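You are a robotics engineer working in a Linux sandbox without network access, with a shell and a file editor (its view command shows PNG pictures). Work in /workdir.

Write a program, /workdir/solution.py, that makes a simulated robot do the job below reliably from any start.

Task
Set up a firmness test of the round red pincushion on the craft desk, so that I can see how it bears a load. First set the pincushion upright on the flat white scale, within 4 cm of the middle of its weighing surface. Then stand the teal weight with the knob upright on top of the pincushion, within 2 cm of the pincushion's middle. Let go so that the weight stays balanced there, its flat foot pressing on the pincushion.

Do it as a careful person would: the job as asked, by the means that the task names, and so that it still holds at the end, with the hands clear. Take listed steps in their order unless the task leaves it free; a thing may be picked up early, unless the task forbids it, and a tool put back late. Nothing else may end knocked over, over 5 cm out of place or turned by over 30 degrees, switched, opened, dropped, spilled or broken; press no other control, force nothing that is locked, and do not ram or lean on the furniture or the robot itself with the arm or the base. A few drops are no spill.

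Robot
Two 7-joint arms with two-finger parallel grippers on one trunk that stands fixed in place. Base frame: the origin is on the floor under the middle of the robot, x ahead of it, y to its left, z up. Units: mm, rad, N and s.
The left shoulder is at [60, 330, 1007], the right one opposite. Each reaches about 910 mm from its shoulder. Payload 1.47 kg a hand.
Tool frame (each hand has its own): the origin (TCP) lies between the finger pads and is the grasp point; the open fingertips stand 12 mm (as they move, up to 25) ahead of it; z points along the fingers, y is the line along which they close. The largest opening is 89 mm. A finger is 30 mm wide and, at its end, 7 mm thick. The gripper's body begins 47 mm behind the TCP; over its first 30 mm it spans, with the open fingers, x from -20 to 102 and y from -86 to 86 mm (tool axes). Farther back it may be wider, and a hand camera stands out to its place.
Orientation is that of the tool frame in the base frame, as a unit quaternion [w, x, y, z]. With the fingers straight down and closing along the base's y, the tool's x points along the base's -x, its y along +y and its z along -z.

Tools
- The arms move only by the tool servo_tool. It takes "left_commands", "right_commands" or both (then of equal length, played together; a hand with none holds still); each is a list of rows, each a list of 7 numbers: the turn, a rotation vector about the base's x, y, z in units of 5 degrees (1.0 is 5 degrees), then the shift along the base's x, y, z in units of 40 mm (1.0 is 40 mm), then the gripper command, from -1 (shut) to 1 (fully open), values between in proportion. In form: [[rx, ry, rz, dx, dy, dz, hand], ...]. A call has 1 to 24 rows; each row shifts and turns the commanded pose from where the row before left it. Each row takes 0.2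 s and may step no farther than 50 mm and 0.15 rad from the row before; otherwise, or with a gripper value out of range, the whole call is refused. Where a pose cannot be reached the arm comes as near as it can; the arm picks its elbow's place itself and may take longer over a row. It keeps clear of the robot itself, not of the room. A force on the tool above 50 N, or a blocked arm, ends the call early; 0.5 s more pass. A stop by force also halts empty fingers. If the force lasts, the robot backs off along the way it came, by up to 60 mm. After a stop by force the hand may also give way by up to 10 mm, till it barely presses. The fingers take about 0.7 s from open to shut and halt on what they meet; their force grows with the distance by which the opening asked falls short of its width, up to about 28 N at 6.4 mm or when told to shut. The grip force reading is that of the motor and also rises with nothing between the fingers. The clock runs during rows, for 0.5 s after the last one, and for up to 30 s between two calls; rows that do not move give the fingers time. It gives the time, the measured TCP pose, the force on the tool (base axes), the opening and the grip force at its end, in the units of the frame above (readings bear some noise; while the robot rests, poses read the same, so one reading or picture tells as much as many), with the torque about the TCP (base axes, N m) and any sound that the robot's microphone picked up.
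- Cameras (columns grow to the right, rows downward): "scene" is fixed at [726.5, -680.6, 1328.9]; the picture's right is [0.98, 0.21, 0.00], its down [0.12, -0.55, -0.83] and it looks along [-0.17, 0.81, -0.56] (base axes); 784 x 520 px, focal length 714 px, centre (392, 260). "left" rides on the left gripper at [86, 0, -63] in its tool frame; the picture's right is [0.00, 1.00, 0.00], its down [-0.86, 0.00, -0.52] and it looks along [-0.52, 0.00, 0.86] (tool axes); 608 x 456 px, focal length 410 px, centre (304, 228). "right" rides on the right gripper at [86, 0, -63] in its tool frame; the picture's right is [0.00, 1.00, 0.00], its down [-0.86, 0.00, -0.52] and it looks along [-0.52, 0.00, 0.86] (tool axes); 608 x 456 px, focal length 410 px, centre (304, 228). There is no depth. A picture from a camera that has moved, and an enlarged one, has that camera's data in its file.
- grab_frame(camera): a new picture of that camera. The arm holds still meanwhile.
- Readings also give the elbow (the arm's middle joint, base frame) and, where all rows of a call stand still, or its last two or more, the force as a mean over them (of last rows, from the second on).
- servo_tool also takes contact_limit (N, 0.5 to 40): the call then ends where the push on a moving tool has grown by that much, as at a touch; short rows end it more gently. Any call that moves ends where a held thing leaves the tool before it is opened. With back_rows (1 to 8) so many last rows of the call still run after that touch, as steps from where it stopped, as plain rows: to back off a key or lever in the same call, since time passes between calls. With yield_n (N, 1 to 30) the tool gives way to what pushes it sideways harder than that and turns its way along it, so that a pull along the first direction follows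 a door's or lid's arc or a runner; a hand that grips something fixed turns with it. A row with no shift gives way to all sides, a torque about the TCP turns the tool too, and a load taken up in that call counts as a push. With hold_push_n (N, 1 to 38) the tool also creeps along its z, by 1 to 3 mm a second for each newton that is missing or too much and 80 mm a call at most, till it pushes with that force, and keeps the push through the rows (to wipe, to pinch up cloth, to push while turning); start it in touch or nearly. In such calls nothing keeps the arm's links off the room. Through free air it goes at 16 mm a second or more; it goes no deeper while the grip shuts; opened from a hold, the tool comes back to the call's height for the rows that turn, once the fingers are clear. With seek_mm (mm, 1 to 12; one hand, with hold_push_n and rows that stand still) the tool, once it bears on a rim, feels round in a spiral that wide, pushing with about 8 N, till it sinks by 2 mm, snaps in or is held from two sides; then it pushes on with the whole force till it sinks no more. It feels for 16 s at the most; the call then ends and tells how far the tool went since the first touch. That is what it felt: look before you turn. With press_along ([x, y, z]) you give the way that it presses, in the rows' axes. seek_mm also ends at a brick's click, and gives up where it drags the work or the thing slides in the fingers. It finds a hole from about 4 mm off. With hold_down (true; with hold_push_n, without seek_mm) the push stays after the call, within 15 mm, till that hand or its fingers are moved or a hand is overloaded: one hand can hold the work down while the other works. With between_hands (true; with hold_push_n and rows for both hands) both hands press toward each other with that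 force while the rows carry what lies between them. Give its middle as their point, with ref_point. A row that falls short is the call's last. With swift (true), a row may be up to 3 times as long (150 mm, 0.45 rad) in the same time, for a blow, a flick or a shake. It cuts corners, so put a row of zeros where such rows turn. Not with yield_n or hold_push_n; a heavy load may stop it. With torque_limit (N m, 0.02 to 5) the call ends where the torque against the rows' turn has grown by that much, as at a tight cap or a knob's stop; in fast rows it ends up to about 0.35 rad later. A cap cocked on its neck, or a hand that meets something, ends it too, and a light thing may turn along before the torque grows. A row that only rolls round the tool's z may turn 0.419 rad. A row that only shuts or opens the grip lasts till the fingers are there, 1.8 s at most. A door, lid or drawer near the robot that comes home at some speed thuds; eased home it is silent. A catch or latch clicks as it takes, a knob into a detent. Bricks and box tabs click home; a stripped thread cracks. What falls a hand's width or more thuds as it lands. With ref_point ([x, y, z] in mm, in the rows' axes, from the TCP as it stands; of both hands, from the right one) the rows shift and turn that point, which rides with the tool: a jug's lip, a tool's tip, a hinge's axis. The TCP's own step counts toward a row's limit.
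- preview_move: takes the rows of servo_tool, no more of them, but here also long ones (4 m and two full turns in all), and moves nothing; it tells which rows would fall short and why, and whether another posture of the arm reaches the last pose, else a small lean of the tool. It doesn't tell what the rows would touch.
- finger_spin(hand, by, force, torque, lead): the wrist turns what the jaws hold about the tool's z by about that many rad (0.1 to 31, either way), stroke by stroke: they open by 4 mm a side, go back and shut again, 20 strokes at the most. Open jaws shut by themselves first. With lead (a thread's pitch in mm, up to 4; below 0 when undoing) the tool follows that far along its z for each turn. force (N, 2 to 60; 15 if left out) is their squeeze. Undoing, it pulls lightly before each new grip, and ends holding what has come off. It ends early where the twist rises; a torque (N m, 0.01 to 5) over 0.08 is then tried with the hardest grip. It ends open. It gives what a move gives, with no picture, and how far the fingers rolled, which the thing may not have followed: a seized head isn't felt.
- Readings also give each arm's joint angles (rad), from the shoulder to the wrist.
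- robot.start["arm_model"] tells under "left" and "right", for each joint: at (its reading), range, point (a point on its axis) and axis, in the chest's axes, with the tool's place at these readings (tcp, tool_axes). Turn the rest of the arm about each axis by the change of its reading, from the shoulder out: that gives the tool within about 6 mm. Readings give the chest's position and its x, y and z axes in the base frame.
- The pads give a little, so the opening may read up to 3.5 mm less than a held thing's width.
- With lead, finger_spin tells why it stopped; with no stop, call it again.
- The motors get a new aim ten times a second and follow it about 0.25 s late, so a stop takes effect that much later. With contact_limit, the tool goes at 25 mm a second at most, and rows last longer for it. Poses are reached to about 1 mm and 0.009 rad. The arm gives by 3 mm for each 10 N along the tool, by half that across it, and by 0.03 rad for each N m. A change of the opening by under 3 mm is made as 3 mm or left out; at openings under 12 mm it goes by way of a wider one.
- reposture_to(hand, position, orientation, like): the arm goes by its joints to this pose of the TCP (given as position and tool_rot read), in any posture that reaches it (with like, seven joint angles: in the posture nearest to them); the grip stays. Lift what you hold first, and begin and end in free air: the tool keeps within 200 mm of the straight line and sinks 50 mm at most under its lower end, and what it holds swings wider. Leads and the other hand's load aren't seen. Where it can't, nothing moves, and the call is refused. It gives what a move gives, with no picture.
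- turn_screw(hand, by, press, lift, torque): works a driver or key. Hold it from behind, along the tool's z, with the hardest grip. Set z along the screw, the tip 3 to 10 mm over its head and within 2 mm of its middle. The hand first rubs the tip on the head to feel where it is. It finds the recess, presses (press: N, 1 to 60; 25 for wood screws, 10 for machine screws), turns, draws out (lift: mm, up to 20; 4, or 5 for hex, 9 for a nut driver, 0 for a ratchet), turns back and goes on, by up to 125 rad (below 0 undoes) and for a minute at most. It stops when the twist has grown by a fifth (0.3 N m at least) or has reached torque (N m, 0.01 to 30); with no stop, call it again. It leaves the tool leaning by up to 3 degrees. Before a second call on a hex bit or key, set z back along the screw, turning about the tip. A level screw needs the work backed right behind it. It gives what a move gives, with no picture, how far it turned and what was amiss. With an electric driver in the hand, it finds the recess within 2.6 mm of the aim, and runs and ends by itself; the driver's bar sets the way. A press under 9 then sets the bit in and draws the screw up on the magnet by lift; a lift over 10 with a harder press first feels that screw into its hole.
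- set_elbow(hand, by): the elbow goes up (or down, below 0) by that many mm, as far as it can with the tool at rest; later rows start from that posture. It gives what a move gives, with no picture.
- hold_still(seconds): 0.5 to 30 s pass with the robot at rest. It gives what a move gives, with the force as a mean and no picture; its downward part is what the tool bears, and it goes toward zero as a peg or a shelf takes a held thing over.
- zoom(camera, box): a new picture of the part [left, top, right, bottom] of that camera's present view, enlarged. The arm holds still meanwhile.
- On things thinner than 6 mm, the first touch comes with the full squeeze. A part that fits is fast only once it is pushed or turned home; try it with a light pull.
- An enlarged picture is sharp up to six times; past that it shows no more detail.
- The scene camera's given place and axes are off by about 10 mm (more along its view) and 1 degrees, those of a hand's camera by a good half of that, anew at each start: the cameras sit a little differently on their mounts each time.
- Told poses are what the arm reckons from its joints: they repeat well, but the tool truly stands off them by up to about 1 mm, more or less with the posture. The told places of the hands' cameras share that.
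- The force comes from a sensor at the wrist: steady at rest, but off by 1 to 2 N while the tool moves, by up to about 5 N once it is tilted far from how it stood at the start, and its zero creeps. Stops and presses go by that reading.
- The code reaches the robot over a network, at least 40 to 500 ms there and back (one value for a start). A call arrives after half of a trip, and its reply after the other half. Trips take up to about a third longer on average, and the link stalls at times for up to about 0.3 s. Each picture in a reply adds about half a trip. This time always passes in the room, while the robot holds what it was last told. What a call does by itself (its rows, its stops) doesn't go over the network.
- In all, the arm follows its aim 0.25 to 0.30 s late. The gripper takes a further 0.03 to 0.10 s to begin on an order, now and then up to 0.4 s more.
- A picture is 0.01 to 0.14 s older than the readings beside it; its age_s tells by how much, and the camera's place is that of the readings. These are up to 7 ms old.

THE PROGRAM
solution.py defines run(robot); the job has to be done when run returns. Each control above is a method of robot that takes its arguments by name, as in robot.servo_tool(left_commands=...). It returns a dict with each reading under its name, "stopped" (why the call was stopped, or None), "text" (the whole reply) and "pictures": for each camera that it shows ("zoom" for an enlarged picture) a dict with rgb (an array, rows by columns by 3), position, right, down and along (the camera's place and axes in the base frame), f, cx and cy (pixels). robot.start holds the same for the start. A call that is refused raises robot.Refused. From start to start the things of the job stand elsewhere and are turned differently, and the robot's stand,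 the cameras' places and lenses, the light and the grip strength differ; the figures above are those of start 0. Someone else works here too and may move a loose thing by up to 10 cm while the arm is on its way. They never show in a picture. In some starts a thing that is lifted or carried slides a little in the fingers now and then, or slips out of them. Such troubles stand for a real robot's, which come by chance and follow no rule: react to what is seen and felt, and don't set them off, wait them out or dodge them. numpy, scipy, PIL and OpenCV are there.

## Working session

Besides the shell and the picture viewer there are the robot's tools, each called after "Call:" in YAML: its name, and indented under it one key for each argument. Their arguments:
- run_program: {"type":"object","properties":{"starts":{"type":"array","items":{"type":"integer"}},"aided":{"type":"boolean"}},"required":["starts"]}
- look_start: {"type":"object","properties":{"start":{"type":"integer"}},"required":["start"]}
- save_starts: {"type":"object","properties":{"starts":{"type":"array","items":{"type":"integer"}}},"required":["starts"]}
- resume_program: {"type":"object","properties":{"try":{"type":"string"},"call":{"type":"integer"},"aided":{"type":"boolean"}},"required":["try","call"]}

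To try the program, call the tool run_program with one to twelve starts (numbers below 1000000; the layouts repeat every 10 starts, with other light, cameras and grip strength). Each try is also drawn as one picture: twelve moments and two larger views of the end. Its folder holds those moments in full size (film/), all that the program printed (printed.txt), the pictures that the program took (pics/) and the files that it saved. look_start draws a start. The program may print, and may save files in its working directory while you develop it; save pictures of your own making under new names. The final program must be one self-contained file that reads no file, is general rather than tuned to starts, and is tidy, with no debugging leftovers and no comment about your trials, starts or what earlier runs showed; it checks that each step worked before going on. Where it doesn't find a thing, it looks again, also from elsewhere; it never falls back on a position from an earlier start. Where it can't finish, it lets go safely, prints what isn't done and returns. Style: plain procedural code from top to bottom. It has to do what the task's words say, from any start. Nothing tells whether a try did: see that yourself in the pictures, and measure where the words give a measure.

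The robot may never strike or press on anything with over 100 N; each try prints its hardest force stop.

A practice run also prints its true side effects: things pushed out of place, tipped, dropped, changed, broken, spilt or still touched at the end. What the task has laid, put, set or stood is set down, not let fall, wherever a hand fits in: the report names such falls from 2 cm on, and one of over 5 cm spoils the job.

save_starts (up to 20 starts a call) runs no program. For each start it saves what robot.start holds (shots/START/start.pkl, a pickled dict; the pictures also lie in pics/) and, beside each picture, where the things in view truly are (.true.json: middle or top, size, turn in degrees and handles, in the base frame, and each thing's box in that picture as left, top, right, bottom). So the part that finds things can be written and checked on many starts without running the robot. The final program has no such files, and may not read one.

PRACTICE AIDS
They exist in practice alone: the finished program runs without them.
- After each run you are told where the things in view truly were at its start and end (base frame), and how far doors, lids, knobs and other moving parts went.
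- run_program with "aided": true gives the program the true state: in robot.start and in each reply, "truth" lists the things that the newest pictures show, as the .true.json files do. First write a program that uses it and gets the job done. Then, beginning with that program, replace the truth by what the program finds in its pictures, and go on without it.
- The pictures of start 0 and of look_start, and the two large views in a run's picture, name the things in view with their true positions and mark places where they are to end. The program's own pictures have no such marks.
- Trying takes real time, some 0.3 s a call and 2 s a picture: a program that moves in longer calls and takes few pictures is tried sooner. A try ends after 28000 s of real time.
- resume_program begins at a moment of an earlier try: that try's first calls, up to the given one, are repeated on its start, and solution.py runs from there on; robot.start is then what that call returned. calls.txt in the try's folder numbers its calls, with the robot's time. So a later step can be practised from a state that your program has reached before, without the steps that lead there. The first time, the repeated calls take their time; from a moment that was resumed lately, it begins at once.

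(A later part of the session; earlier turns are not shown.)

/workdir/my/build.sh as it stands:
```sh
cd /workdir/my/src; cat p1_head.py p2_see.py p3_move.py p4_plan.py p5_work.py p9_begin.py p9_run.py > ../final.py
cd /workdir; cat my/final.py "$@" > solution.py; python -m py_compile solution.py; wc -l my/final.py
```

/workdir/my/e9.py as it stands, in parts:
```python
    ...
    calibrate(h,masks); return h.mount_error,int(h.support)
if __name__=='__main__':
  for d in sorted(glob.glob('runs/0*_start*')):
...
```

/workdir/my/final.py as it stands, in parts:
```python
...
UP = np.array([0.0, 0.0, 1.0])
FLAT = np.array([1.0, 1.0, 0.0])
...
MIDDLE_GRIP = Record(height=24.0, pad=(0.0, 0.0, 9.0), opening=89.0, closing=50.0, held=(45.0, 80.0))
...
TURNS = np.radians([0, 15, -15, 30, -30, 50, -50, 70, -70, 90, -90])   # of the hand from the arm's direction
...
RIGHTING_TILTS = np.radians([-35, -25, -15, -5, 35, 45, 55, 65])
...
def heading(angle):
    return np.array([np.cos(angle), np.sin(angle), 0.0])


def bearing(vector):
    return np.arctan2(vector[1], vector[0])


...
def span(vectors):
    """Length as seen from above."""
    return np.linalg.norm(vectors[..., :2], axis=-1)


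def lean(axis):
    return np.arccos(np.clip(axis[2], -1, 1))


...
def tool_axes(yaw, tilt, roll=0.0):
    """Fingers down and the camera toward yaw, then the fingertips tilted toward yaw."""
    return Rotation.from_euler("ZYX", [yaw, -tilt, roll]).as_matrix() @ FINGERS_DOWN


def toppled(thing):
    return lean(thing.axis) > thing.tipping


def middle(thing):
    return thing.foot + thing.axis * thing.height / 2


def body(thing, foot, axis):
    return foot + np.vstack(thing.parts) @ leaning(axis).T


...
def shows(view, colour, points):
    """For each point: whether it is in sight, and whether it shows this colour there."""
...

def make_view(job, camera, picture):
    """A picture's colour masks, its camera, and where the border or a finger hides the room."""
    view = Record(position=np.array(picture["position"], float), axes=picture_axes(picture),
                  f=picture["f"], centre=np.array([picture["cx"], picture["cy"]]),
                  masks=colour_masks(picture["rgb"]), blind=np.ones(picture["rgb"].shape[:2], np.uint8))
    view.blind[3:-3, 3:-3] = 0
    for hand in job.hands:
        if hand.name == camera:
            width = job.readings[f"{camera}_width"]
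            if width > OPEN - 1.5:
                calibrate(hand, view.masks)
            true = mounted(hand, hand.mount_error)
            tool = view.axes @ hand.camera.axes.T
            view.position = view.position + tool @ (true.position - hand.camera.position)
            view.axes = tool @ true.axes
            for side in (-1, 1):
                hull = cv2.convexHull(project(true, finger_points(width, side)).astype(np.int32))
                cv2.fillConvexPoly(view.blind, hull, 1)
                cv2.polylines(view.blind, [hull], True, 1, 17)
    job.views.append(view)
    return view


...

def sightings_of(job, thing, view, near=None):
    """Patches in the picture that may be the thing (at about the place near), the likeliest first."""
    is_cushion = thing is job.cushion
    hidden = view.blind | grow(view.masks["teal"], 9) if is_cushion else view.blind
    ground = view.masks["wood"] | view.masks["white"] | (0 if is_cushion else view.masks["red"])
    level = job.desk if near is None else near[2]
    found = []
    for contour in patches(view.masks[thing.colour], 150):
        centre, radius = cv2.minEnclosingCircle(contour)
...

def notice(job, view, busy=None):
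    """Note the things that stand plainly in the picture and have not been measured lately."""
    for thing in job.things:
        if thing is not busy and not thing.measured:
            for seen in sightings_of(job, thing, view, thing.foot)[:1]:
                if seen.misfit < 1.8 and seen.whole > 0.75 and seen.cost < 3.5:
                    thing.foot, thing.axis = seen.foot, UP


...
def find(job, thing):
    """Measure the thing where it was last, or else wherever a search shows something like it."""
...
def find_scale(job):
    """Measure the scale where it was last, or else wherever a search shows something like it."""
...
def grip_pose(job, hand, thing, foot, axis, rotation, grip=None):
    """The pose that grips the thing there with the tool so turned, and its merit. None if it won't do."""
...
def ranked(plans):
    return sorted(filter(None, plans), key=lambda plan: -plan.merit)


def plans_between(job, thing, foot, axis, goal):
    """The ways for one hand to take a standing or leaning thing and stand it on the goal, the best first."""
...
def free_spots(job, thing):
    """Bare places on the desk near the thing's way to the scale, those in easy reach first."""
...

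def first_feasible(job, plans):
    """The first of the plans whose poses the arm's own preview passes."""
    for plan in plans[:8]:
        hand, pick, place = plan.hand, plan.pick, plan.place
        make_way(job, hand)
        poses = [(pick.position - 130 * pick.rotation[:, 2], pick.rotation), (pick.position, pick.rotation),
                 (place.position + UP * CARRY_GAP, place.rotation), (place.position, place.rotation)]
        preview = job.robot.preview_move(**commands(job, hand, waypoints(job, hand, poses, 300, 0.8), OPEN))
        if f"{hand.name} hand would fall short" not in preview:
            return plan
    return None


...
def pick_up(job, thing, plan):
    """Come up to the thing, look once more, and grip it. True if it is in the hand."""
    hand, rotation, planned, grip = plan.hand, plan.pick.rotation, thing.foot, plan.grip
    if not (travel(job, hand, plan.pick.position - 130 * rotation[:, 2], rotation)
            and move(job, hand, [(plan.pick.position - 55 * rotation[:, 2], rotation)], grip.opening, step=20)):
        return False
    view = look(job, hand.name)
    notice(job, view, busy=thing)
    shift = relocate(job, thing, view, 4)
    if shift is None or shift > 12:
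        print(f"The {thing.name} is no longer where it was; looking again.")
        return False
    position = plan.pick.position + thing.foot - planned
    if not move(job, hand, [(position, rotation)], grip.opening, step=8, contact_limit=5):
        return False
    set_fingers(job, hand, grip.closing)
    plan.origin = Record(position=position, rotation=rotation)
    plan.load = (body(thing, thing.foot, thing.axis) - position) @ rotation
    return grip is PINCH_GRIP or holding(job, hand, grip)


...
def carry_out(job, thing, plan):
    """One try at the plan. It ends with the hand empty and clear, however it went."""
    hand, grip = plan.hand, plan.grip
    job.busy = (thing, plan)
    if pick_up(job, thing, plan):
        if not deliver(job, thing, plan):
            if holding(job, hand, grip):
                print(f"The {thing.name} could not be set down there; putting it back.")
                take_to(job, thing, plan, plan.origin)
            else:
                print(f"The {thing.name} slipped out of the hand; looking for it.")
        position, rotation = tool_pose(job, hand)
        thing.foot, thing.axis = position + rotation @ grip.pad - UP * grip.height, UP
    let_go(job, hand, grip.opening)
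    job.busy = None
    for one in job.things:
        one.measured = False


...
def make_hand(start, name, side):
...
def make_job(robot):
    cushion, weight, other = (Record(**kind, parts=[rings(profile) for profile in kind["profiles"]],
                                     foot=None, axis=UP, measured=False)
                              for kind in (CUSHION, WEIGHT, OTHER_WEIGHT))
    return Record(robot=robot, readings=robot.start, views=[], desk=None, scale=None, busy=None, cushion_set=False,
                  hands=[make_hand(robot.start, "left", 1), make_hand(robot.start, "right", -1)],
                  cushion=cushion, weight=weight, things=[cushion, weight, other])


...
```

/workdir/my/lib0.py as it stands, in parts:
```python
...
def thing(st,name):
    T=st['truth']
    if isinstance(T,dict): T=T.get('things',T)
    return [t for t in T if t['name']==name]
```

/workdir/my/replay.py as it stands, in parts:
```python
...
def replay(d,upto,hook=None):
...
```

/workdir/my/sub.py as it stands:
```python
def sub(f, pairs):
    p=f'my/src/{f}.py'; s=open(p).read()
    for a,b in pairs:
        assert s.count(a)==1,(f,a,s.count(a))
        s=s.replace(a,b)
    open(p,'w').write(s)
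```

```bash
cd /workdir && python - <<'E'
import pickle
L=pickle.load(open('runs/015_start39/log.pkl','rb'))
for i in (48,49,71,92,115):
    n,k,o=L[i]; print(i,n,len(k.get('right_commands',k.get('left_commands'))),o['text'][:900].replace('\n',' | ')); print()
E
```

```text
48 servo_tool 3 time_s: 69.9 | left_position: [359.7, 249.6, 1085.1] | left_tool_rot: [0.0, 1.0, -0.001, 0.002] | left_wrist_force: [-0.4, 0.1, -0.6] | left_mean force: [-0.42, 0.05, -0.46] | left_ft_torque: [-0.02, -0.05, -0.01] | left_width: 88.8 | left_grip_force: 0.0 | left_joint angles: [0.25, -0.571, 0.009, 2.222, 0.003, 1.487, 0.255] | left_elbow: [-51.0, 358.1, 1281.9] | right_position: [729.0, -355.2, 807.8] | right_tool_rot: [0.003, 0.966, -0.015, 0.258] | right_wrist_force: [-0.3, -0.2, 0.2] | right_mean force: [-0.09, -0.08, 0.17] | right_ft_torque: [0.07, -0.01, 0.0] | right_width: 19.6 | right_grip_force: 28.0 | right_joint angles: [-0.143, 0.632, 0.093, 1.871, -0.211, 0.122, 0.152] | right_elbow: [273.9, -355.8, 1213.1] | right joints allow a turn about the tool's z of: [3.84, -3.84] | chest position: [-0.1, -0.1, 1007.1] | chest axes: [[1.0, 0.0, 0.0], [0.0, 1.0, 0.0], [0.0, 0.0, 1.0]]

49 servo_tool 24 time_s: 71.6 | left_position: [359.7, 249.6, 1085.1] | left_tool_rot: [0.0, 1.0, -0.001, 0.002] | left_wrist_force: [-0.4, 0.0, -0.2] | left_ft_torque: [0.0, -0.04, 0.0] | left_width: 88.8 | left_grip_force: 0.1 | left_joint angles: [0.25, -0.571, 0.009, 2.222, 0.003, 1.487, 0.255] | left_elbow: [-50.1, 358.0, 1282.0] | right_position: [688.1, -309.3, 827.3] | right_tool_rot: [-0.007, 0.966, 0.018, 0.259] | right_wrist_force: [-0.3, -0.2, -0.2] | right_ft_torque: [0.04, -0.04, 0.01] | right_width: 0.0 | right_grip_force: 20.6 | right_joint angles: [-0.091, 0.485, 0.103, 2.058, -0.225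, 0.079, 0.169] | right_elbow: [243.0, -341.2, 1242.0] | right joints allow a turn about the tool's z of: [3.84, -3.84] | chest position: [-0.1, -0.1, 1007.1] | chest axes: [[1.0, 0.0, 0.0], [0.0, 1.0, 0.0], [0.0, 0.0, 1.0]] | stopped in row 5 (right hand): the held thing left the tool; the commanded pose is now the measured one

71 servo_tool 24 time_s: 102.1 | left_position: [359.7, 249.9, 1085.1] | left_tool_rot: [0.0, 1.0, -0.001, 0.002] | left_wrist_force: [-0.3, 0.1, -0.8] | left_ft_torque: [-0.02, -0.04, 0.0] | left_width: 88.8 | left_grip_force: 0.0 | left_joint angles: [0.25, -0.571, 0.009, 2.222, 0.003, 1.487, 0.255] | left_elbow: [-51.0, 358.0, 1282.0] | right_position: [680.6, -155.7, 827.4] | right_tool_rot: [-0.033, 0.959, 0.116, 0.257] | right_wrist_force: [-0.3, 0.2, -0.1] | right_ft_torque: [0.0, -0.02, -0.01] | right_width: 0.0 | right_grip_force: 21.3 | right_joint angles: [0.382, 0.525, -0.096, 1.99, 0.161, 0.106, -0.084] | right_elbow: [240.0, -263.2, 1234.1] | right joints allow a turn about the tool's z of: [3.84, -3.84] | chest position: [-0.1, -0.0, 1007.1] | chest axes: [[1.0, 0.0, 0.0], [0.0, 1.0, 0.0], [0.0, 0.0, 1.0]] | stopped in row 14 (right hand): the held thing left the tool; the commanded pose is now the measured one

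92 servo_tool 15 time_s: 127.0 | left_position: [359.7, 250.0, 1085.0] | left_tool_rot: [0.0, 1.0, -0.001, 0.002] | left_wrist_force: [-0.1, 0.0, -0.5] | left_ft_torque: [-0.01, -0.01, 0.0] | left_width: 88.8 | left_grip_force: 0.0 | left_joint angles: [0.25, -0.571, 0.009, 2.222, 0.003, 1.487, 0.255] | left_elbow: [-51.0, 358.1, 1282.1] | right_position: [695.6, -94.0, 827.2] | right_tool_rot: [-0.041, 0.953, 0.158, 0.256] | right_wrist_force: [-0.3, 0.1, -0.1] | right_ft_torque: [0.02, -0.03, -0.01] | right_width: 0.0 | right_grip_force: 20.2 | right_joint angles: [0.377, 0.609, -0.023, 1.841, -0.035, 0.169, 0.065] | right_elbow: [256.2, -254.0, 1217.0] | right joints allow a turn about the tool's z of: [3.84, -3.84] | chest position: [-0.1, -0.1, 1007.1] | chest axes: [[1.0, 0.0001, 0.0], [-0.0001, 1.0, 0.0], [0.0, 0.0, 1.0]] | stopped in row 8 (right hand): the held thing left the tool; the commanded pose is now the measured one

115 servo_tool 11 time_s: 158.5 | left_position: [722.0, 2.9, 854.5] | left_tool_rot: [0.06, 0.941, -0.216, 0.254] | left_wrist_force: [-1.0, 0.0, 0.4] | left_ft_torque: [0.0, -0.09, 0.04] | left_width: 0.0 | left_grip_force: 20.5 | left_joint angles: [0.469, 0.737, -0.012, 1.531, 0.014, 0.346, -0.002] | left_elbow: [269.8, 223.9, 1189.0] | right_position: [360.6, -249.5, 1085.1] | right_tool_rot: [-0.001, 1.0, 0.002, 0.001] | right_wrist_force: [-0.3, -0.1, -0.2] | right_ft_torque: [0.02, -0.05, 0.0] | right_width: 88.8 | right_grip_force: 0.0 | right_joint angles: [0.251, -0.567, 0.007, 2.22, 0.003, 1.487, 0.253] | right_elbow: [-50.0, -358.0, 1282.0] | left joints allow a turn about the tool's z of: [3.665, -3.665] | chest position: [-0.1, -0.1, 1007.1] | chest axes: [[1.0, 0.0001, 0.0], [-0.0001, 1.0, 0.0], [0.0, 0.0, 1.0]] | stopped in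 row 11 (left hand): the held thing left the tool; the commanded pose is now the measured one
```

```bash
cd /workdir && cat > my/topple.py <<'E'


_work = work
def _tip(job, c, want):
    """dev: turn the cushion so that its lean becomes about want"""
    plans = []
    spot = c.foot * FLAT + UP * job.desk + (middle(c) - c.foot) * FLAT
    for hand in job.hands:
        yaws = bearing(c.axis) + np.array([0, np.pi]) if toppled(c) else bearing(c.foot - hand.shoulder) + TURNS[:5]
        for yaw in yaws:
            for tilt in RIGHTING_TILTS:
                pick = grip_pose(job, hand, c, c.foot, c.axis, tool_axes(yaw, tilt), MIDDLE_GRIP)
                for end in RIGHTING_TILTS if pick else []:
                    R = tool_axes(yaw, end); axis = R @ pick.rotation.T @ c.axis
                    if abs(np.degrees(lean(axis)) - want) < 22:
                        foot = spot - axis * 24 * FLAT - UP * body(c, np.zeros(3), axis)[:, 2].min()
                        place = grip_pose(job, hand, c, foot, axis, R, MIDDLE_GRIP)
                        if place: plans.append(Record(hand=hand, grip=MIDDLE_GRIP, pick=pick, place=place, tilt=end, final=False, merit=pick.merit + place.merit - abs(np.degrees(lean(axis)) - want)))
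    plan = first_feasible(job, ranked(plans))
    if not plan: print('NO TIP PLAN'); return
    carry_out(job, c, plan); find(job, c); print('TIPPED to', np.degrees(lean(c.axis)), c.foot)
def work(job):
    c = job.cushion
    assert find(job, c) and find_scale(job)
    mode = int(abs(job.robot.start['left_position'][0]) * 10) % 2
    for _ in range(3):
        spots = free_spots(job, Record(**{**vars(c), 'axis': heading(0)}))
        plan = next(filter(None, (first_feasible(job, plans_between(job, c, c.foot, c.axis, s)) for s in spots)), None)
        if plan is None: break
        carry_out(job, c, plan); find(job, c)
        if span(c.foot - plan.place.position) < 15: break
    _tip(job, c, 90)
    if mode: _tip(job, c, 180)
    return _work(job)
E
bash my/build.sh my/dbg.py my/topple.py
```

```text
1040 my/final.py
```

Call:
run_program:
  starts: [3,7,8,5]

```text
start 3: the program ran to its end; ended at 367 s after 199 calls; force stops 0; side effects: none; picture: runs/016_start3/film.png
truly, at the start (base frame, mm): pincushion middle [805.0, -59.0, 784.0], turned 144.0 degrees; yarn scale pan top [700.0, 136.0, 778.0], turned -180.0 degrees; pattern weight middle [678.0, -306.0, 779.0], turned 64.0 degrees; pattern weight middle [700.0, -216.0, 779.0], turned 0.0 degrees; yarn scale tare button middle [645.0, 240.0, 779.0], slid to -0.0 (shut 0.0, open 2.0); yarn scale middle [700.0, 154.0, 769.0], turned -180.0 degrees
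truly, at the end (base frame, mm): pincushion middle [702.0, 136.0, 802.0], turned -62.0 degrees; yarn scale pan top [700.0, 136.0, 778.0], turned -180.0 degrees; pattern weight middle [703.0, 136.0, 845.0], turned 102.0 degrees; yarn scale tare button middle [645.0, 240.0, 779.0], slid to -0.0 (shut 0.0, open 2.0)
truly, parts that move: yarn scale tare button slides from 0 (shut) to 2 (open) mm: -0 at the start, -0 to -0 on the way, -0 at the end
TIPPED to 93.08655194881418 [673. -46. 795.]
TIPPED to 180.0 [637. -59. 805.]
The pincushion is no longer where it was; looking again.
The pincushion is no longer where it was; looking again.
Done: the pincushion stands on the scale, and the teal weight on the pincushion.

start 7: the program ran to its end; ended at 583 s after 456 calls; force stops 0; side effects: tomato cushion tipped; picture: runs/016_start7/film.png
truly, at the start (base frame, mm): pincushion middle [764.0, -108.0, 784.0], turned 48.0 degrees; yarn scale pan top [750.0, 54.0, 778.0], turned -180.0 degrees; pattern weight middle [667.0, -200.0, 779.0], turned 163.0 degrees; pattern weight middle [750.0, -298.0, 779.0], turned 0.0 degrees; yarn scale tare button middle [695.0, 158.0, 779.0], slid to -0.0 (shut 0.0, open 2.0); yarn scale middle [750.0, 72.0, 769.0], turned -180.0 degrees
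truly, at the end (base frame, mm): pincushion middle [651.0, -316.0, 795.0], turned 92.0 degrees; yarn scale pan top [750.0, 54.0, 778.0], turned -180.0 degrees; pattern weight middle [667.0, -200.0, 779.0], turned 163.0 degrees
truly, parts that move: yarn scale tare button slides from 0 (shut) to 2 (open) mm: -0 at the start, -0 to -0 on the way, -0 at the end
TIPPED to 89.37148239495363 [ 627. -316.  793.]
The pincushion is no longer where it was; looking again.
The pincushion is no longer where it was; looking again.
The pincushion is no longer where it was; looking again.
The pincushion is no longer where it was; looking again.
The pincushion is no longer where it was; looking again.
The pincushion is no longer where it was; looking again.
The pincushion is no longer where it was; looking again.
The pincushion is no longer where it was; looking again.
The pincushion is no longer where it was; looking again.
The pincushion is no longer where it was; looking again.
The pincushion is no longer where it was; looking again.
The pincushion is no longer where it was; looking again.
The pincushion is no longer where it was; looking again.
The pincushion is no longer where it was; looking again.
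The pincushion is no longer where it was; looking again.
The pincushion is no longer where it was; looking again.
The pincushion is no longer where it was; looking again.
The pincushion is no longer where it was; looking again.
The pincushion is no longer where it was; looking again.
The pincushion is no longer where it was; looking again.
Not done: the pincushion is not known to stand on the scale, and the teal weight is not known to stand on the pincushion: too many tries went wrong.

start 8: the program ran to its end; ended at 155 s after 99 calls; force stops 0; side effects: none; picture: runs/016_start8/film.png
truly, at the start (base frame, mm): pincushion middle [813.0, 66.0, 784.0], turned 149.0 degrees; yarn scale pan top [700.0, 223.0, 778.0], turned -180.0 degrees; pattern weight middle [707.0, -44.0, 779.0], turned -92.0 degrees; yarn scale tare button middle [645.0, 327.0, 779.0], slid to -0.0 (shut 0.0, open 2.0); yarn scale middle [700.0, 241.0, 769.0], turned -180.0 degrees; pattern weight middle [700.0, -129.0, 779.0], turned 0.0 degrees
truly, at the end (base frame, mm): pincushion middle [702.0, 222.0, 802.0], turned 165.0 degrees; yarn scale pan top [700.0, 223.0, 778.0], turned -180.0 degrees; pattern weight middle [705.0, 222.0, 845.0], turned -77.0 degrees; yarn scale tare button middle [645.0, 327.0, 779.0], slid to -0.0 (shut 0.0, open 2.0)
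truly, parts that move: yarn scale tare button slides from 0 (shut) to 2 (open) mm: -0 at the start, -0 to -0 on the way, -0 at the end
The pincushion is no longer where it was; looking again.
TIPPED to 0.0 [597. -32. 759.]
NO TIP PLAN
Done: the pincushion stands on the scale, and the teal weight on the pincushion.

start 5: the program ran to its end; ended at 243 s after 147 calls; force stops 0; side effects: none; picture: runs/016_start5/film.png
truly, at the start (base frame, mm): pincushion middle [805.0, -96.0, 784.0], turned 111.0 degrees; yarn scale pan top [844.0, 82.0, 778.0], turned -180.0 degrees; pattern weight middle [667.0, -269.0, 779.0], turned -148.0 degrees
truly, at the end (base frame, mm): pincushion middle [847.0, 86.0, 802.0], turned 119.0 degrees; pattern weight middle [849.0, 86.0, 845.0], turned -121.0 degrees
truly, parts that move: pin tin lid turns from 0 (shut) to 105 (open) degrees: -0 at the start, -0 to -0 on the way, -0 at the end; yarn scale tare button slides from 0 (shut) to 2 (open) mm: -0 at the start, -0 to -0 on the way, -0 at the end
The pincushion is no longer where it was; looking again.
TIPPED to 86.60518489718606 [600. -54. 790.]
Done: the pincushion stands on the scale, and the teal weight on the pincushion.
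```

```bash
cd /workdir && grep -v swing runs/016_start7/trace.txt | head -50 | cut -c1-200; echo; grep -v swing runs/016_start3/trace.txt | cut -c1-200
```

```text
[0s #0] match_scale [760.  70. 779.] -90 in 0.92 out 0.81
[16s #9] locate_in_pair red True [ 765. -107.  759.] lean 0 dir 0
[18s #12] match_scale [750.  75. 777.] -90 in 0.93 out 0.91
[18s #13] first_feasible 14 plans #0 right tilt [18. 30.  0.]->[ 2. 30.  0.] left 0 merit 75 75 to [ 645. -307.  793.]
[23s #17] relocate red 0.9 [ 764. -107.  760.]
[29s #19] pick_up True w 59.2 f 12.9
[32s #22] hangs_low False [ 747. -138.  803.]
[39s #24] set_down True [0.3, -0.7, 3.2]
[48s #32] locate_in_pair red True [ 645. -307.  759.] lean 0 dir 0
[48s #32] locate_in_pair teal True [ 667. -199.  763.] lean 0 dir 0
[48s #32] locate_in_pair yellow True [ 750. -297.  763.] lean 0 dir 0
[48s #33] first_feasible 51 plans #0 right tilt [ 2. 65. -0.]->[  2. -15.   0.] left 80 merit 62 75 to [ 648. -307.  808.]
[54s #37] relocate red 1.0 [ 646. -308.  760.]
[60s #39] pick_up True w 56.4 f 19.5
[63s #41] hangs_low False [ 640. -308.  804.]
[68s #43] set_down True [-0.1, 0.7, 3.8]
[78s #51] locate_in_pair red True [ 627. -316.  793.] lean 89 dir 1
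[78s #51] locate_in_pair yellow True [ 750. -297.  762.] lean 0 dir 0
[81s #54] match_scale [750.  75. 777.] 90 in 0.93 out 0.91
[89s #60] locate_in_pair teal True [ 668. -199.  760.] lean 0 dir 0
[89s #61] first_feasible 7 plans #0 right tilt [  1. -15.   0.]->[-8. 65.  0.] left 9 merit 75 72 to [ 683. -415.  791.]
[94s #65] relocate red None [ 627. -316.  793.]
[94s #65] pick_up False w 88.8 f 0.1
[103s #72] locate_in_pair red True [ 628. -315.  793.] lean 87 dir 0
[103s #72] locate_in_pair yellow True [ 750. -297.  763.] lean 0 dir 0
[107s #75] match_scale [750.  75. 777.] 90 in 0.92 out 0.91
[112s #80] locate_in_pair teal True [ 668. -199.  761.] lean 0 dir 0
[112s #81] first_feasible 7 plans #0 right tilt [  0. -15.  -0.]->[-8. 65.  0.] left 7 merit 75 72 to [ 683. -414.  790.]
[118s #85] relocate red None [ 628. -315.  793.]
[118s #85] pick_up False w 88.8 f 0.0
[127s #92] locate_in_pair red True [ 628. -315.  792.] lean 87 dir 1
[127s #92] locate_in_pair yellow True [ 750. -297.  763.] lean 0 dir 0
[130s #95] match_scale [750.  75. 777.] 90 in 0.93 out 0.91
[135s #100] locate_in_pair teal True [ 668. -199.  761.] lean 0 dir 0
[135s #101] first_feasible 7 plans #0 right tilt [  1. -15.   0.]->[-8. 65. -0.] left 7 merit 75 72 to [ 683. -414.  790.]
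[141s #105] relocate red None [ 628. -315.  792.]
[141s #105] pick_up False w 88.8 f 0.0
[151s #112] locate_in_pair red True [ 628. -315.  792.] lean 87 dir 1
[151s #112] locate_in_pair yellow True [ 750. -297.  762.] lean 0 dir 0
[154s #115] match_scale [750.  75. 777.] 90 in 0.93 out 0.91
[159s #120] locate_in_pair teal True [ 667. -199.  761.] lean 0 dir 0
[159s #121] first_feasible 7 plans #0 right tilt [  1. -15.   0.]->[-8. 65.  0.] left 7 merit 75 72 to [ 683. -415.  790.]
[165s #125] relocate red None [ 628. -315.  792.]
[165s #125] pick_up False w 88.8 f 0.2
[174s #132] locate_in_pair red True [ 628. -315.  792.] lean 87 dir 0
[174s #132] locate_in_pair yellow True [ 750. -297.  763.] lean 0 dir 0
[178s #135] match_scale [750.  75. 777.] 90 in 0.93 out 0.91
[184s #140] locate_in_pair teal True [ 668. -200.  760.] lean 0 dir 0
[184s #141] first_feasible 7 plans #0 right tilt [  0. -15.   0.]->[-8. 65.  0.] left 7 merit 75 72 to [ 683. -414.  790.]
[191s #145] relocate red None [ 628. -315.  792.]

[0s #0] match_scale [705. 130. 788.] 87 in 0.90 out 0.94
[19s #9] locate_in_pair red True [804. -59. 759.] lean 0 dir 0
[22s #12] match_scale [700. 150. 777.] 90 in 0.92 out 0.89
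[22s #13] first_feasible 15 plans #0 right tilt [20. 30.  0.]->[24. 30.  0.] left 0 merit 75 75 to [664. -59. 793.]
[29s #17] relocate red 1.5 [805. -59. 760.]
[36s #19] pick_up True w 59.2 f 10.1
[42s #21] set_down True [0.1, 0.7, 2.4]
[54s #30] locate_in_pair red True [666. -57. 759.] lean 0 dir 0
[54s #31] first_feasible 10 plans #0 right tilt [24. -5.  0.]->[24. 65.  0.] left 70 merit 75 75 to [658. -61. 802.]
[62s #35] relocate red 0.8 [666. -57. 760.]
[69s #37] pick_up True w 56.1 f 15.0
[77s #40] set_down True [-0.0, 0.1, 4.0]
[91s #48] locate_in_pair red True [673. -46. 795.] lean 93 dir -156
[91s #49] first_feasible 2 plans #0 right tilt [24. -5.  0.]->[24. 65. -0.] left 163 merit 75 75 to [643. -59. 792.]
[100s #54] relocate red 1.1 [673. -47. 796.]
[106s #56] pick_up True w 54.7 f 14.2
[114s #59] set_down True [-0.6, -0.0, 7.2]
[128s #67] locate_in_pair red True [637. -59. 805.] lean 180 dir -180
[130s #69] match_scale [700. 155. 777.] 90 in 0.92 out 0.90
[134s #74] first_feasible 9 plans #3 right tilt [180. -35.   0.]->[-53.  65.  -0.] left 80 merit 49 64 to [ 747. -131.  802.]
[143s #78] relocate red None [637. -59. 805.]
[143s #78] pick_up False w 88.7 f 0.0
[154s #85] locate_in_pair red True [637. -59. 805.] lean 180 dir -180
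[157s #87] match_scale [700. 155. 777.] 90 in 0.93 out 0.90
[161s #92] first_feasible 9 plans #3 right tilt [180. -35.   0.]->[-53.  65.  -0.] left 80 merit 49 64 to [ 747. -131.  802.]
[170s #96] relocate red None [637. -59. 805.]
[170s #96] pick_up False w 88.7 f 0.0
[182s #103] locate_in_pair red True [637. -59. 806.] lean 180 dir -180
[184s #105] match_scale [700. 155. 777.] 90 in 0.92 out 0.90
[188s #107] first_feasible 6 plans #0 left tilt [ 0. 65.  0.]->[ 71. -35.  -0.] left 80 merit 69 63 to [671. 324. 806.]
REFUSED reposture_to it found no way there; nothing moved
[194s #110] relocate red 2.2 [639. -59. 807.]
[201s #112] pick_up True w 56.8 f 15.0
[204s #114] hangs_low False [633. -29. 800.]
[214s #117] set_down True [-0.2, 0.4, 4.6]
[228s #125] locate_in_pair red True [667. 337. 796.] lean 95 dir -110
[232s #128] match_scale [700. 155. 777.] 90 in 0.92 out 0.90
[232s #129] first_feasible 26 plans #0 left tilt [-110.  -25.    0.]->[ 4. 65. -0.] left 5 merit 57 71 to [681. 377. 788.]
[240s #133] relocate red 0.7 [666. 338. 796.]
[246s #135] pick_up True w 54.7 f 14.3
[258s #138] set_down True [0.8, 1.5, 0.4]
[271s #145] locate_in_pair red True [692. 380. 760.] lean 0 dir 0
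[273s #147] match_scale [700. 155. 777.] 90 in 0.92 out 0.91
[273s #148] first_feasible 11 plans #0 left tilt [ 4. 30.  0.]->[-17.  30.  -0.] left 0 merit 75 75 to [700. 137. 811.]
[282s #152] relocate red 0.7 [692. 379. 760.]
[289s #154] pick_up True w 58.1 f 9.1
[292s #156] hangs_low False [693. 328. 803.]
[301s #160] set_down True [0.4, -0.3, 3.9]
[310s #167] locate_in_pair red True [703. 136. 777.] lean 0 dir 0
[313s #169] match_scale [700. 155. 777.] 90 in 0.77 out 0.91
[324s #176] locate_in_pair teal True [ 677. -306.  759.] lean 0 dir 0
[324s #176] locate_in_pair yellow True [ 699. -216.  761.] lean 0 dir 0
[324s #177] first_feasible 12 plans #0 right tilt [ 2. 30. -0.]->[36. 30. -0.] left 0 merit 75 75 to [701. 135. 873.]
[332s #181] relocate teal 1.4 [ 678. -306.  760.]
[338s #183] pick_up True w 18.7 f 25.1
[338s #183] route [[ 603. -210.    0.]]
[338s #183] route [[ 603. -210.    0.]]
[345s #186] relocate red 0.7 [702. 136. 777.]
[351s #188] set_down True [0.1, -0.2, 0.2]
[360s #195] locate_in_pair red True [701. 136. 777.] lean 0 dir 0
[360s #195] locate_in_pair teal True [702. 136. 825.] lean 0 dir 0
[363s #197] match_scale [700. 155. 777.] 90 in 0.77 out 0.90
```

View /workdir/runs/016_start7/film.png

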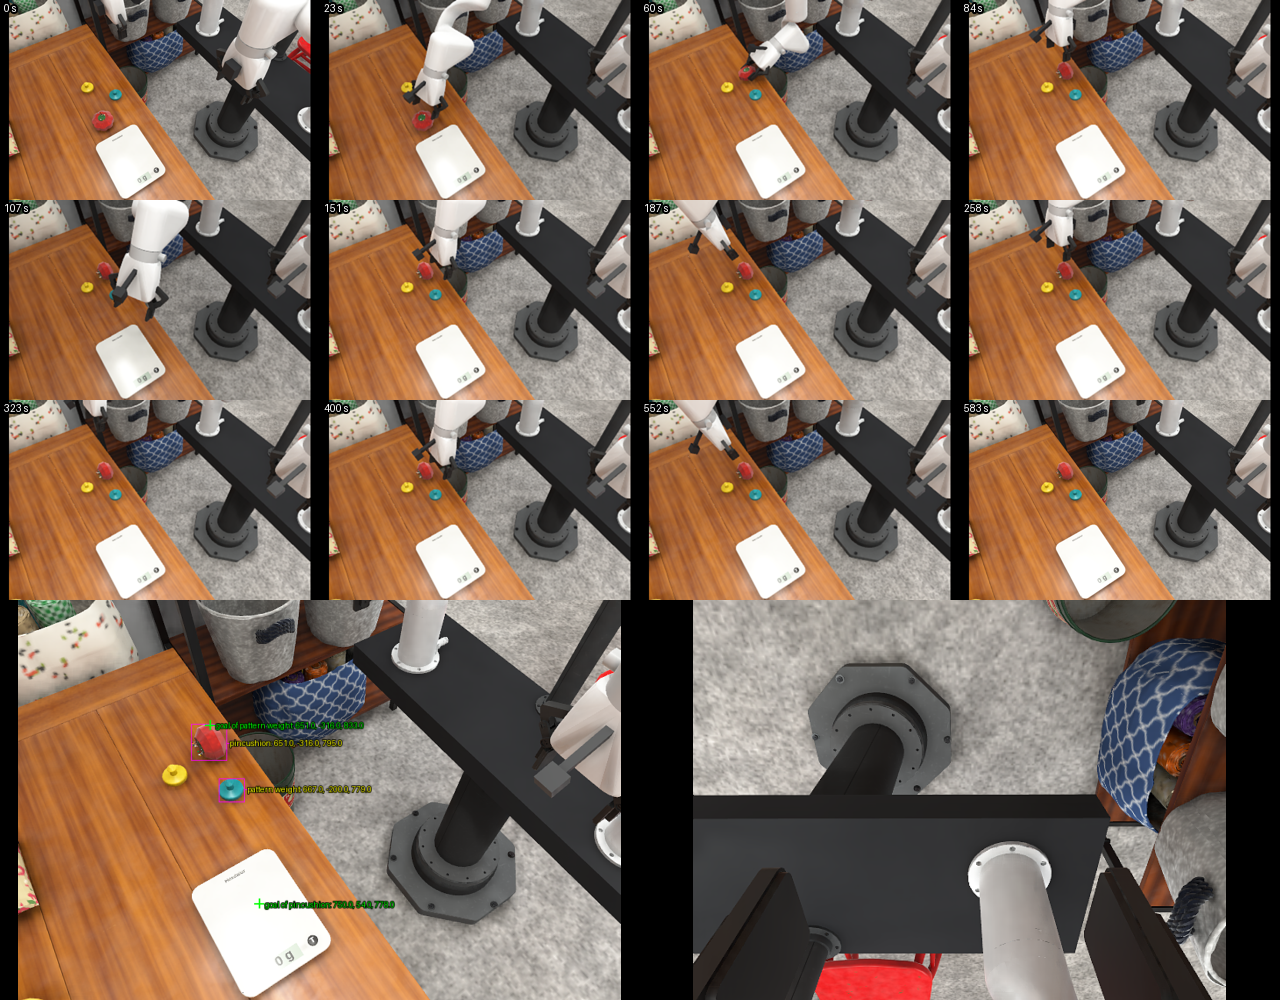

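```bash
cd /workdir && cat my/replay.py; python - <<'E'
import pickle
from PIL import Image
import numpy as np
a=pickle.load(open('runs/016_start7/log.pkl','rb'))[65][2]['pictures']['right']['rgb']
b=pickle.load(open('runs/016_start3/log.pkl','rb'))[78][2]['pictures']['right']['rgb']
Image.fromarray(np.hstack([a,b])).save('my/z.png')
E
```

```text
import pickle,sys,numpy as np
class Stop(Exception): pass
class Refused(Exception): pass
class Fake:
    Refused=Refused
    def __init__(s,path,upto): s.L=pickle.load(open(path,'rb')); s.i=0; s.start=s.L[0][2]; s.upto=upto; s.log=[]
    def __getattr__(s,n):
        def f(**k):
            if s.i>=s.upto or s.i+1>=len(s.L): raise Stop()
            if s.L[s.i+1][0]!=n:
                if n=='reposture_to': raise Refused()
                raise Stop(f'{n} vs {s.L[s.i+1][0]} at {s.i}')
            s.i+=1; return s.L[s.i][2]
        return f
def replay(d,upto,hook=None):
    G={}; src=open(d+'/solution.py').read(); src=src[:src.index('import pickle as _pk')]
    exec(compile(src,'sol','exec'),G); jobs=[]; mj=G['make_job']
    def make_job(r): jobs.append(mj(r)); return jobs[0]
    G['make_job']=make_job
    if hook: hook(G)
    try: G['run'](Fake(d+'/log.pkl',upto))
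    except Stop as e: print('stopped',e)
    return G,jobs[0]
```

View /workdir/my/z.png

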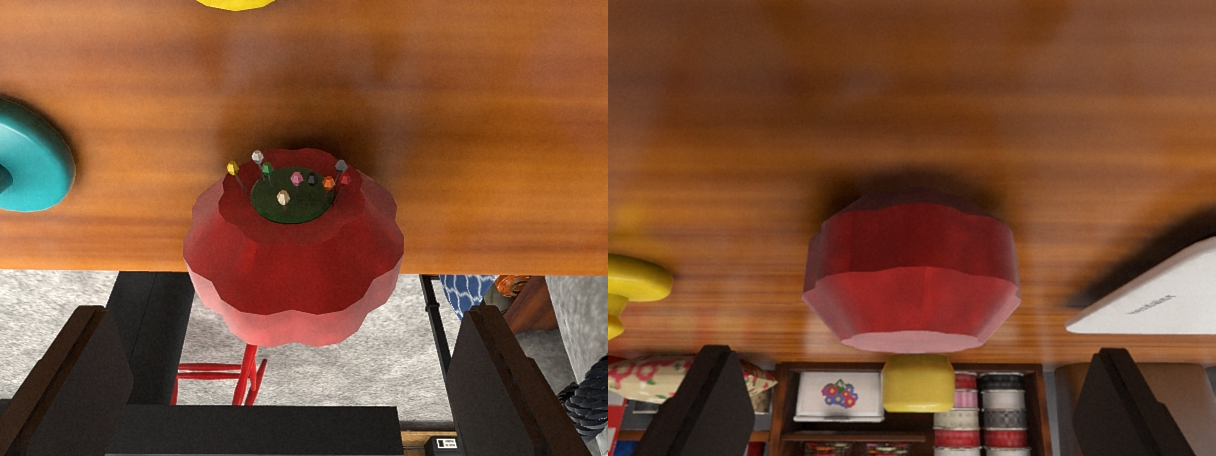

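```bash
cd /workdir && export OMP_NUM_THREADS=1 OPENBLAS_NUM_THREADS=1 && cat > my/t_fill.py <<'E'
import sys,glob; sys.path.insert(0,'my')
from replay import *
from multiprocessing import Pool
def go(a):
    d,upto=a; out=[]
    def hook(G):
        f=G['relocate']
        def g(job,th,view,doubt):
            m=G['middle'](th); inner=m+0.8*(G['body'](th,th.foot,th.axis)-m)
            s,c=G['shows'](view,th.colour,inner)
            r=f(job,th,view,doubt)
            if doubt>1: out.append(f"{th.colour} {r and round(r,1)} fill {c.sum()/max(s.sum(),1):.2f} sight {s.mean():.2f}")
            return r
        G['relocate']=g
    try: replay(d,upto,hook)
    except Exception as e: out.append(repr(e))
    return d+' '+' | '.join(out)
if __name__=='__main__':
    with Pool(6) as p:
        for r in p.imap(go,[(d,140) for d in sorted(glob.glob('runs/015_*'))]): print(r)
E
python my/t_fill.py 2>&1 | grep runs/; python - <<'E'
import sys; sys.path.insert(0,'my')
from replay import *
for d,i,foot,lean_,dr in (('runs/016_start7',65,[627,-316,793],89,1),('runs/016_start3',78,[637,-59,805],180,0)):
    G,job=replay(d,12)
    L=pickle.load(open(d+'/log.pkl','rb'))
    job.readings=L[i-1][2]; view=G['make_view'](job,'right',L[i][2]['pictures']['right'])
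    th=job.cushion; th.foot=np.array(foot,float); a=np.radians(lean_); th.axis=G['UP']*np.cos(a)+G['heading'](np.radians(dr))*np.sin(a)
    m=G['middle'](th); inner=m+0.8*(G['body'](th,th.foot,th.axis)-m)
    s,c=G['shows'](view,th.colour,inner); print(c.sum()/s.sum(), s.mean(), [(x.misfit,x.cost,x.whole) for x in G['sightings_of'](job,th,view,th.foot)])
E
```

```text
runs/015_start30 red 59.3 fill 0.15 sight 1.00 | red 1.4 fill 0.90 sight 1.00 | teal 0.2 fill 1.00 sight 1.00 | teal 1.6 fill 1.00 sight 1.00
runs/015_start31 red 1.7 fill 0.88 sight 1.00 | red 0.7 fill 0.89 sight 1.00 | teal 0.9 fill 1.00 sight 1.00 | teal 3.7 fill 1.00 sight 1.00
runs/015_start32 red 74.4 fill 0.00 sight 1.00 | red 0.2 fill 0.88 sight 1.00 | teal 0.8 fill 1.00 sight 1.00
runs/015_start33 red 1.9 fill 0.90 sight 1.00 | teal 58.0 fill 0.00 sight 1.00 | teal 1.8 fill 1.00 sight 1.00
runs/015_start35 red 76.8 fill 0.00 sight 1.00 | red 1.6 fill 0.85 sight 1.00 | teal 2.7 fill 1.00 sight 1.00
runs/015_start37 red 1.6 fill 0.87 sight 1.00 | teal 0.8 fill 1.00 sight 1.00
runs/015_start38 red 1.5 fill 0.88 sight 1.00 | teal 1.0 fill 1.00 sight 1.00
runs/015_start39 red 1.2 fill 0.89 sight 1.00 | teal 0.7 fill 1.00 sight 1.00 | teal 0.6 fill 1.00 sight 1.00 | teal 3.7 fill 1.00 sight 1.00 | teal 1.7 fill 1.00 sight 1.00 | teal 3.1 fill 1.00 sight 1.00
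stopped 
0.8671875 1.0 [(np.float64(4.993180627702692), np.float64(6.8631615072438015), 1.0)]
stopped 
1.0 1.0 []
```

```bash
cd /workdir && cat my/sub.py && python - <<'E'
import sys; sys.path.insert(0,'my')
from sub import sub
sub('my/src/p2_see.py',[('''def notice(job, view, busy=None):''','''def fills_place(thing, view):
    """Whether the thing's colour fills the place where it was measured, whatever its outline looks like."""
    core = middle(thing) + 0.8 * (body(thing, thing.foot, thing.axis) - middle(thing))
    return np.mean(shows(view, thing.colour, core)[1]) > 0.75


def notice(job, view, busy=None):''')])
sub('my/src/p5_work.py',[('''    if shift is None or shift > 12:
''','''    if not (fills_place(thing, view) if shift is None else shift < 12):
'''),
('''        thing.foot, thing.axis = position + rotation @ grip.pad - UP * grip.height, UP
''','''        thing.foot, thing.axis = position + rotation @ grip.pad - UP * grip.height, UP
    else:
        job.missed.append(plan.pick)
''')])
sub('my/src/p4_plan.py',[('''def first_feasible(job, plans):
    """The first of the plans whose poses the arm's own preview passes."""
    for plan in plans[:8]:
''','''def misses_with(job, pick):
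    """How often a grip in this pose has come to nothing."""
    return sum(np.allclose(pick.position, old.position, atol=6) and np.allclose(pick.rotation, old.rotation, atol=0.1)
               for old in job.missed)


def first_feasible(job, plans):
    """The first of the plans whose poses the arm's own preview passes; those that have missed come last."""
    for plan in sorted(plans, key=lambda plan: misses_with(job, plan.pick))[:8]:
''')])
sub('my/src/p9_begin.py',[('''    return Record(robot=robot, readings=robot.start, views=[], desk=None, scale=None, busy=None, cushion_set=False,
                  hands=[make_hand(robot.start, "left", 1), make_hand(robot.start, "right", -1)],
                  cushion=cushion, weight=weight, things=[cushion, weight, other])
''','''    return Record(robot=robot, readings=robot.start, views=[], missed=[], busy=None, cushion_set=False,
                  hands=[make_hand(robot.start, "left", 1), make_hand(robot.start, "right", -1)],
                  desk=None, scale=None, cushion=cushion, weight=weight, things=[cushion, weight, other])
''')])
E
bash my/build.sh my/dbg.py my/topple.py; grep -n "missed\|fills_place" my/final.py
```

```text
def sub(f, pairs):
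    p=f'my/src/{f}.py'; s=open(p).read()
    for a,b in pairs:
        assert s.count(a)==1,(f,a,s.count(a))
        s=s.replace(a,b)
    open(p,'w').write(s)
1040 my/final.pyTraceback (most recent call last):
  File "<stdin>", line 3, in <module>
  File "/workdir/my/sub.py", line 2, in sub
    p=f'my/src/{f}.py'; s=open(p).read()
                          ~~~~^^^
FileNotFoundError: [Errno 2] No such file or directory: 'my/src/my/src/p2_see.py.py'
```

Call:
run_program:
  starts: [7,13,18,14]

```text
start 7: the program ran to its end; ended at 197 s after 123 calls; force stops 0; side effects: none; picture: runs/017_start7/film.png
truly, at the start (base frame, mm): pincushion middle [764.0, -108.0, 784.0], turned 48.0 degrees; yarn scale pan top [750.0, 54.0, 778.0], turned -180.0 degrees; pattern weight middle [667.0, -200.0, 779.0], turned 163.0 degrees; pattern weight middle [750.0, -298.0, 779.0], turned 0.0 degrees; yarn scale tare button middle [695.0, 158.0, 779.0], slid to -0.0 (shut 0.0, open 2.0); yarn scale middle [750.0, 72.0, 769.0], turned -180.0 degrees
truly, at the end (base frame, mm): pincushion middle [751.0, 58.0, 802.0], turned 75.0 degrees; pattern weight middle [753.0, 59.0, 845.0], turned -178.0 degrees
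truly, parts that move: yarn scale tare button slides from 0 (shut) to 2 (open) mm: -0 at the start, -0 to -0 on the way, -0 at the end
TIPPED to 88.94125442029886 [ 628. -297.  794.]
Done: the pincushion stands on the scale, and the teal weight on the pincushion.

start 13: the program ran to its end; ended at 184 s after 122 calls; force stops 0; side effects: none; picture: runs/017_start13/film.png
truly, at the start (base frame, mm): pincushion middle [805.0, -59.0, 784.0], turned 144.0 degrees; yarn scale pan top [700.0, 136.0, 778.0], turned -180.0 degrees; pattern weight middle [678.0, -306.0, 779.0], turned 64.0 degrees; pattern weight middle [700.0, -216.0, 779.0], turned 0.0 degrees; yarn scale tare button middle [645.0, 240.0, 779.0], slid to -0.0 (shut 0.0, open 2.0)
truly, at the end (base frame, mm): pincushion middle [701.0, 133.0, 802.0], turned -114.0 degrees; yarn scale pan top [700.0, 136.0, 778.0], turned -180.0 degrees; pattern weight middle [703.0, 133.0, 845.0], turned 102.0 degrees; yarn scale tare button middle [645.0, 240.0, 779.0], slid to -0.0 (shut 0.0, open 2.0)
truly, parts that move: yarn scale tare button slides from 0 (shut) to 2 (open) mm: -0 at the start, -0 to -0 on the way, -0 at the end
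TIPPED to 92.71195363053823 [670. -47. 794.]
Done: the pincushion stands on the scale, and the teal weight on the pincushion.

start 18: the program ran to its end; ended at 330 s after 230 calls; force stops 0; side effects: none; picture: runs/017_start18/film.png
truly, at the start (base frame, mm): pincushion middle [813.0, 66.0, 784.0], turned 149.0 degrees; yarn scale pan top [700.0, 223.0, 778.0], turned 180.0 degrees; pattern weight middle [707.0, -44.0, 779.0], turned -92.0 degrees; yarn scale tare button middle [645.0, 327.0, 779.0], slid to -0.0 (shut 0.0, open 2.0); yarn scale middle [700.0, 241.0, 769.0], turned 180.0 degrees
truly, at the end (base frame, mm): pincushion middle [702.0, 222.0, 802.0], turned 5.0 degrees; yarn scale pan top [700.0, 223.0, 778.0], turned -180.0 degrees; pattern weight middle [701.0, 222.0, 845.0], turned -76.0 degrees; yarn scale tare button middle [645.0, 327.0, 779.0], slid to -0.0 (shut 0.0, open 2.0)
truly, parts that move: yarn scale tare button slides from 0 (shut) to 2 (open) mm: -0 at the start, -0 to -0 on the way, -0 at the end
TIPPED to 95.58500616817268 [663.  38. 794.]
TIPPED to 180.0 [636.  51. 805.]
The pincushion is no longer where it was; looking again.
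Done: the pincushion stands on the scale, and the teal weight on the pincushion.

start 14: the program ran to its end; ended at 226 s after 128 calls; force stops 0; side effects: none; picture: runs/017_start14/film.png
truly, at the start (base frame, mm): pincushion middle [556.0, 737.0, 784.0], turned -38.0 degrees; yarn scale pan top [452.0, 638.0, 778.0], turned -135.0 degrees; pattern weight middle [501.0, 325.0, 779.0], turned 146.0 degrees; yarn scale middle [439.0, 651.0, 769.0], turned -135.0 degrees; yarn scale tare button middle [340.0, 673.0, 779.0], slid to -0.0 (shut 0.0, open 2.0); pattern weight middle [701.0, 389.0, 779.0], turned 45.0 degrees
truly, at the end (base frame, mm): pincushion middle [454.0, 639.0, 802.0], turned 14.0 degrees; pattern weight middle [455.0, 639.0, 845.0], turned -174.0 degrees
truly, parts that move: yarn scale tare button slides from 0 (shut) to 2 (open) mm: -0 at the start, -0 to -0 on the way, -0 at the end; pin tin lid turns from 0 (shut) to 105 (open) degrees: -0 at the start, -0 to -0 on the way, -0 at the end
The pincushion is no longer where it was; looking again.
TIPPED to 95.37132936725243 [680. 586. 795.]
Done: the pincushion stands on the scale, and the teal weight on the pincushion.
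```

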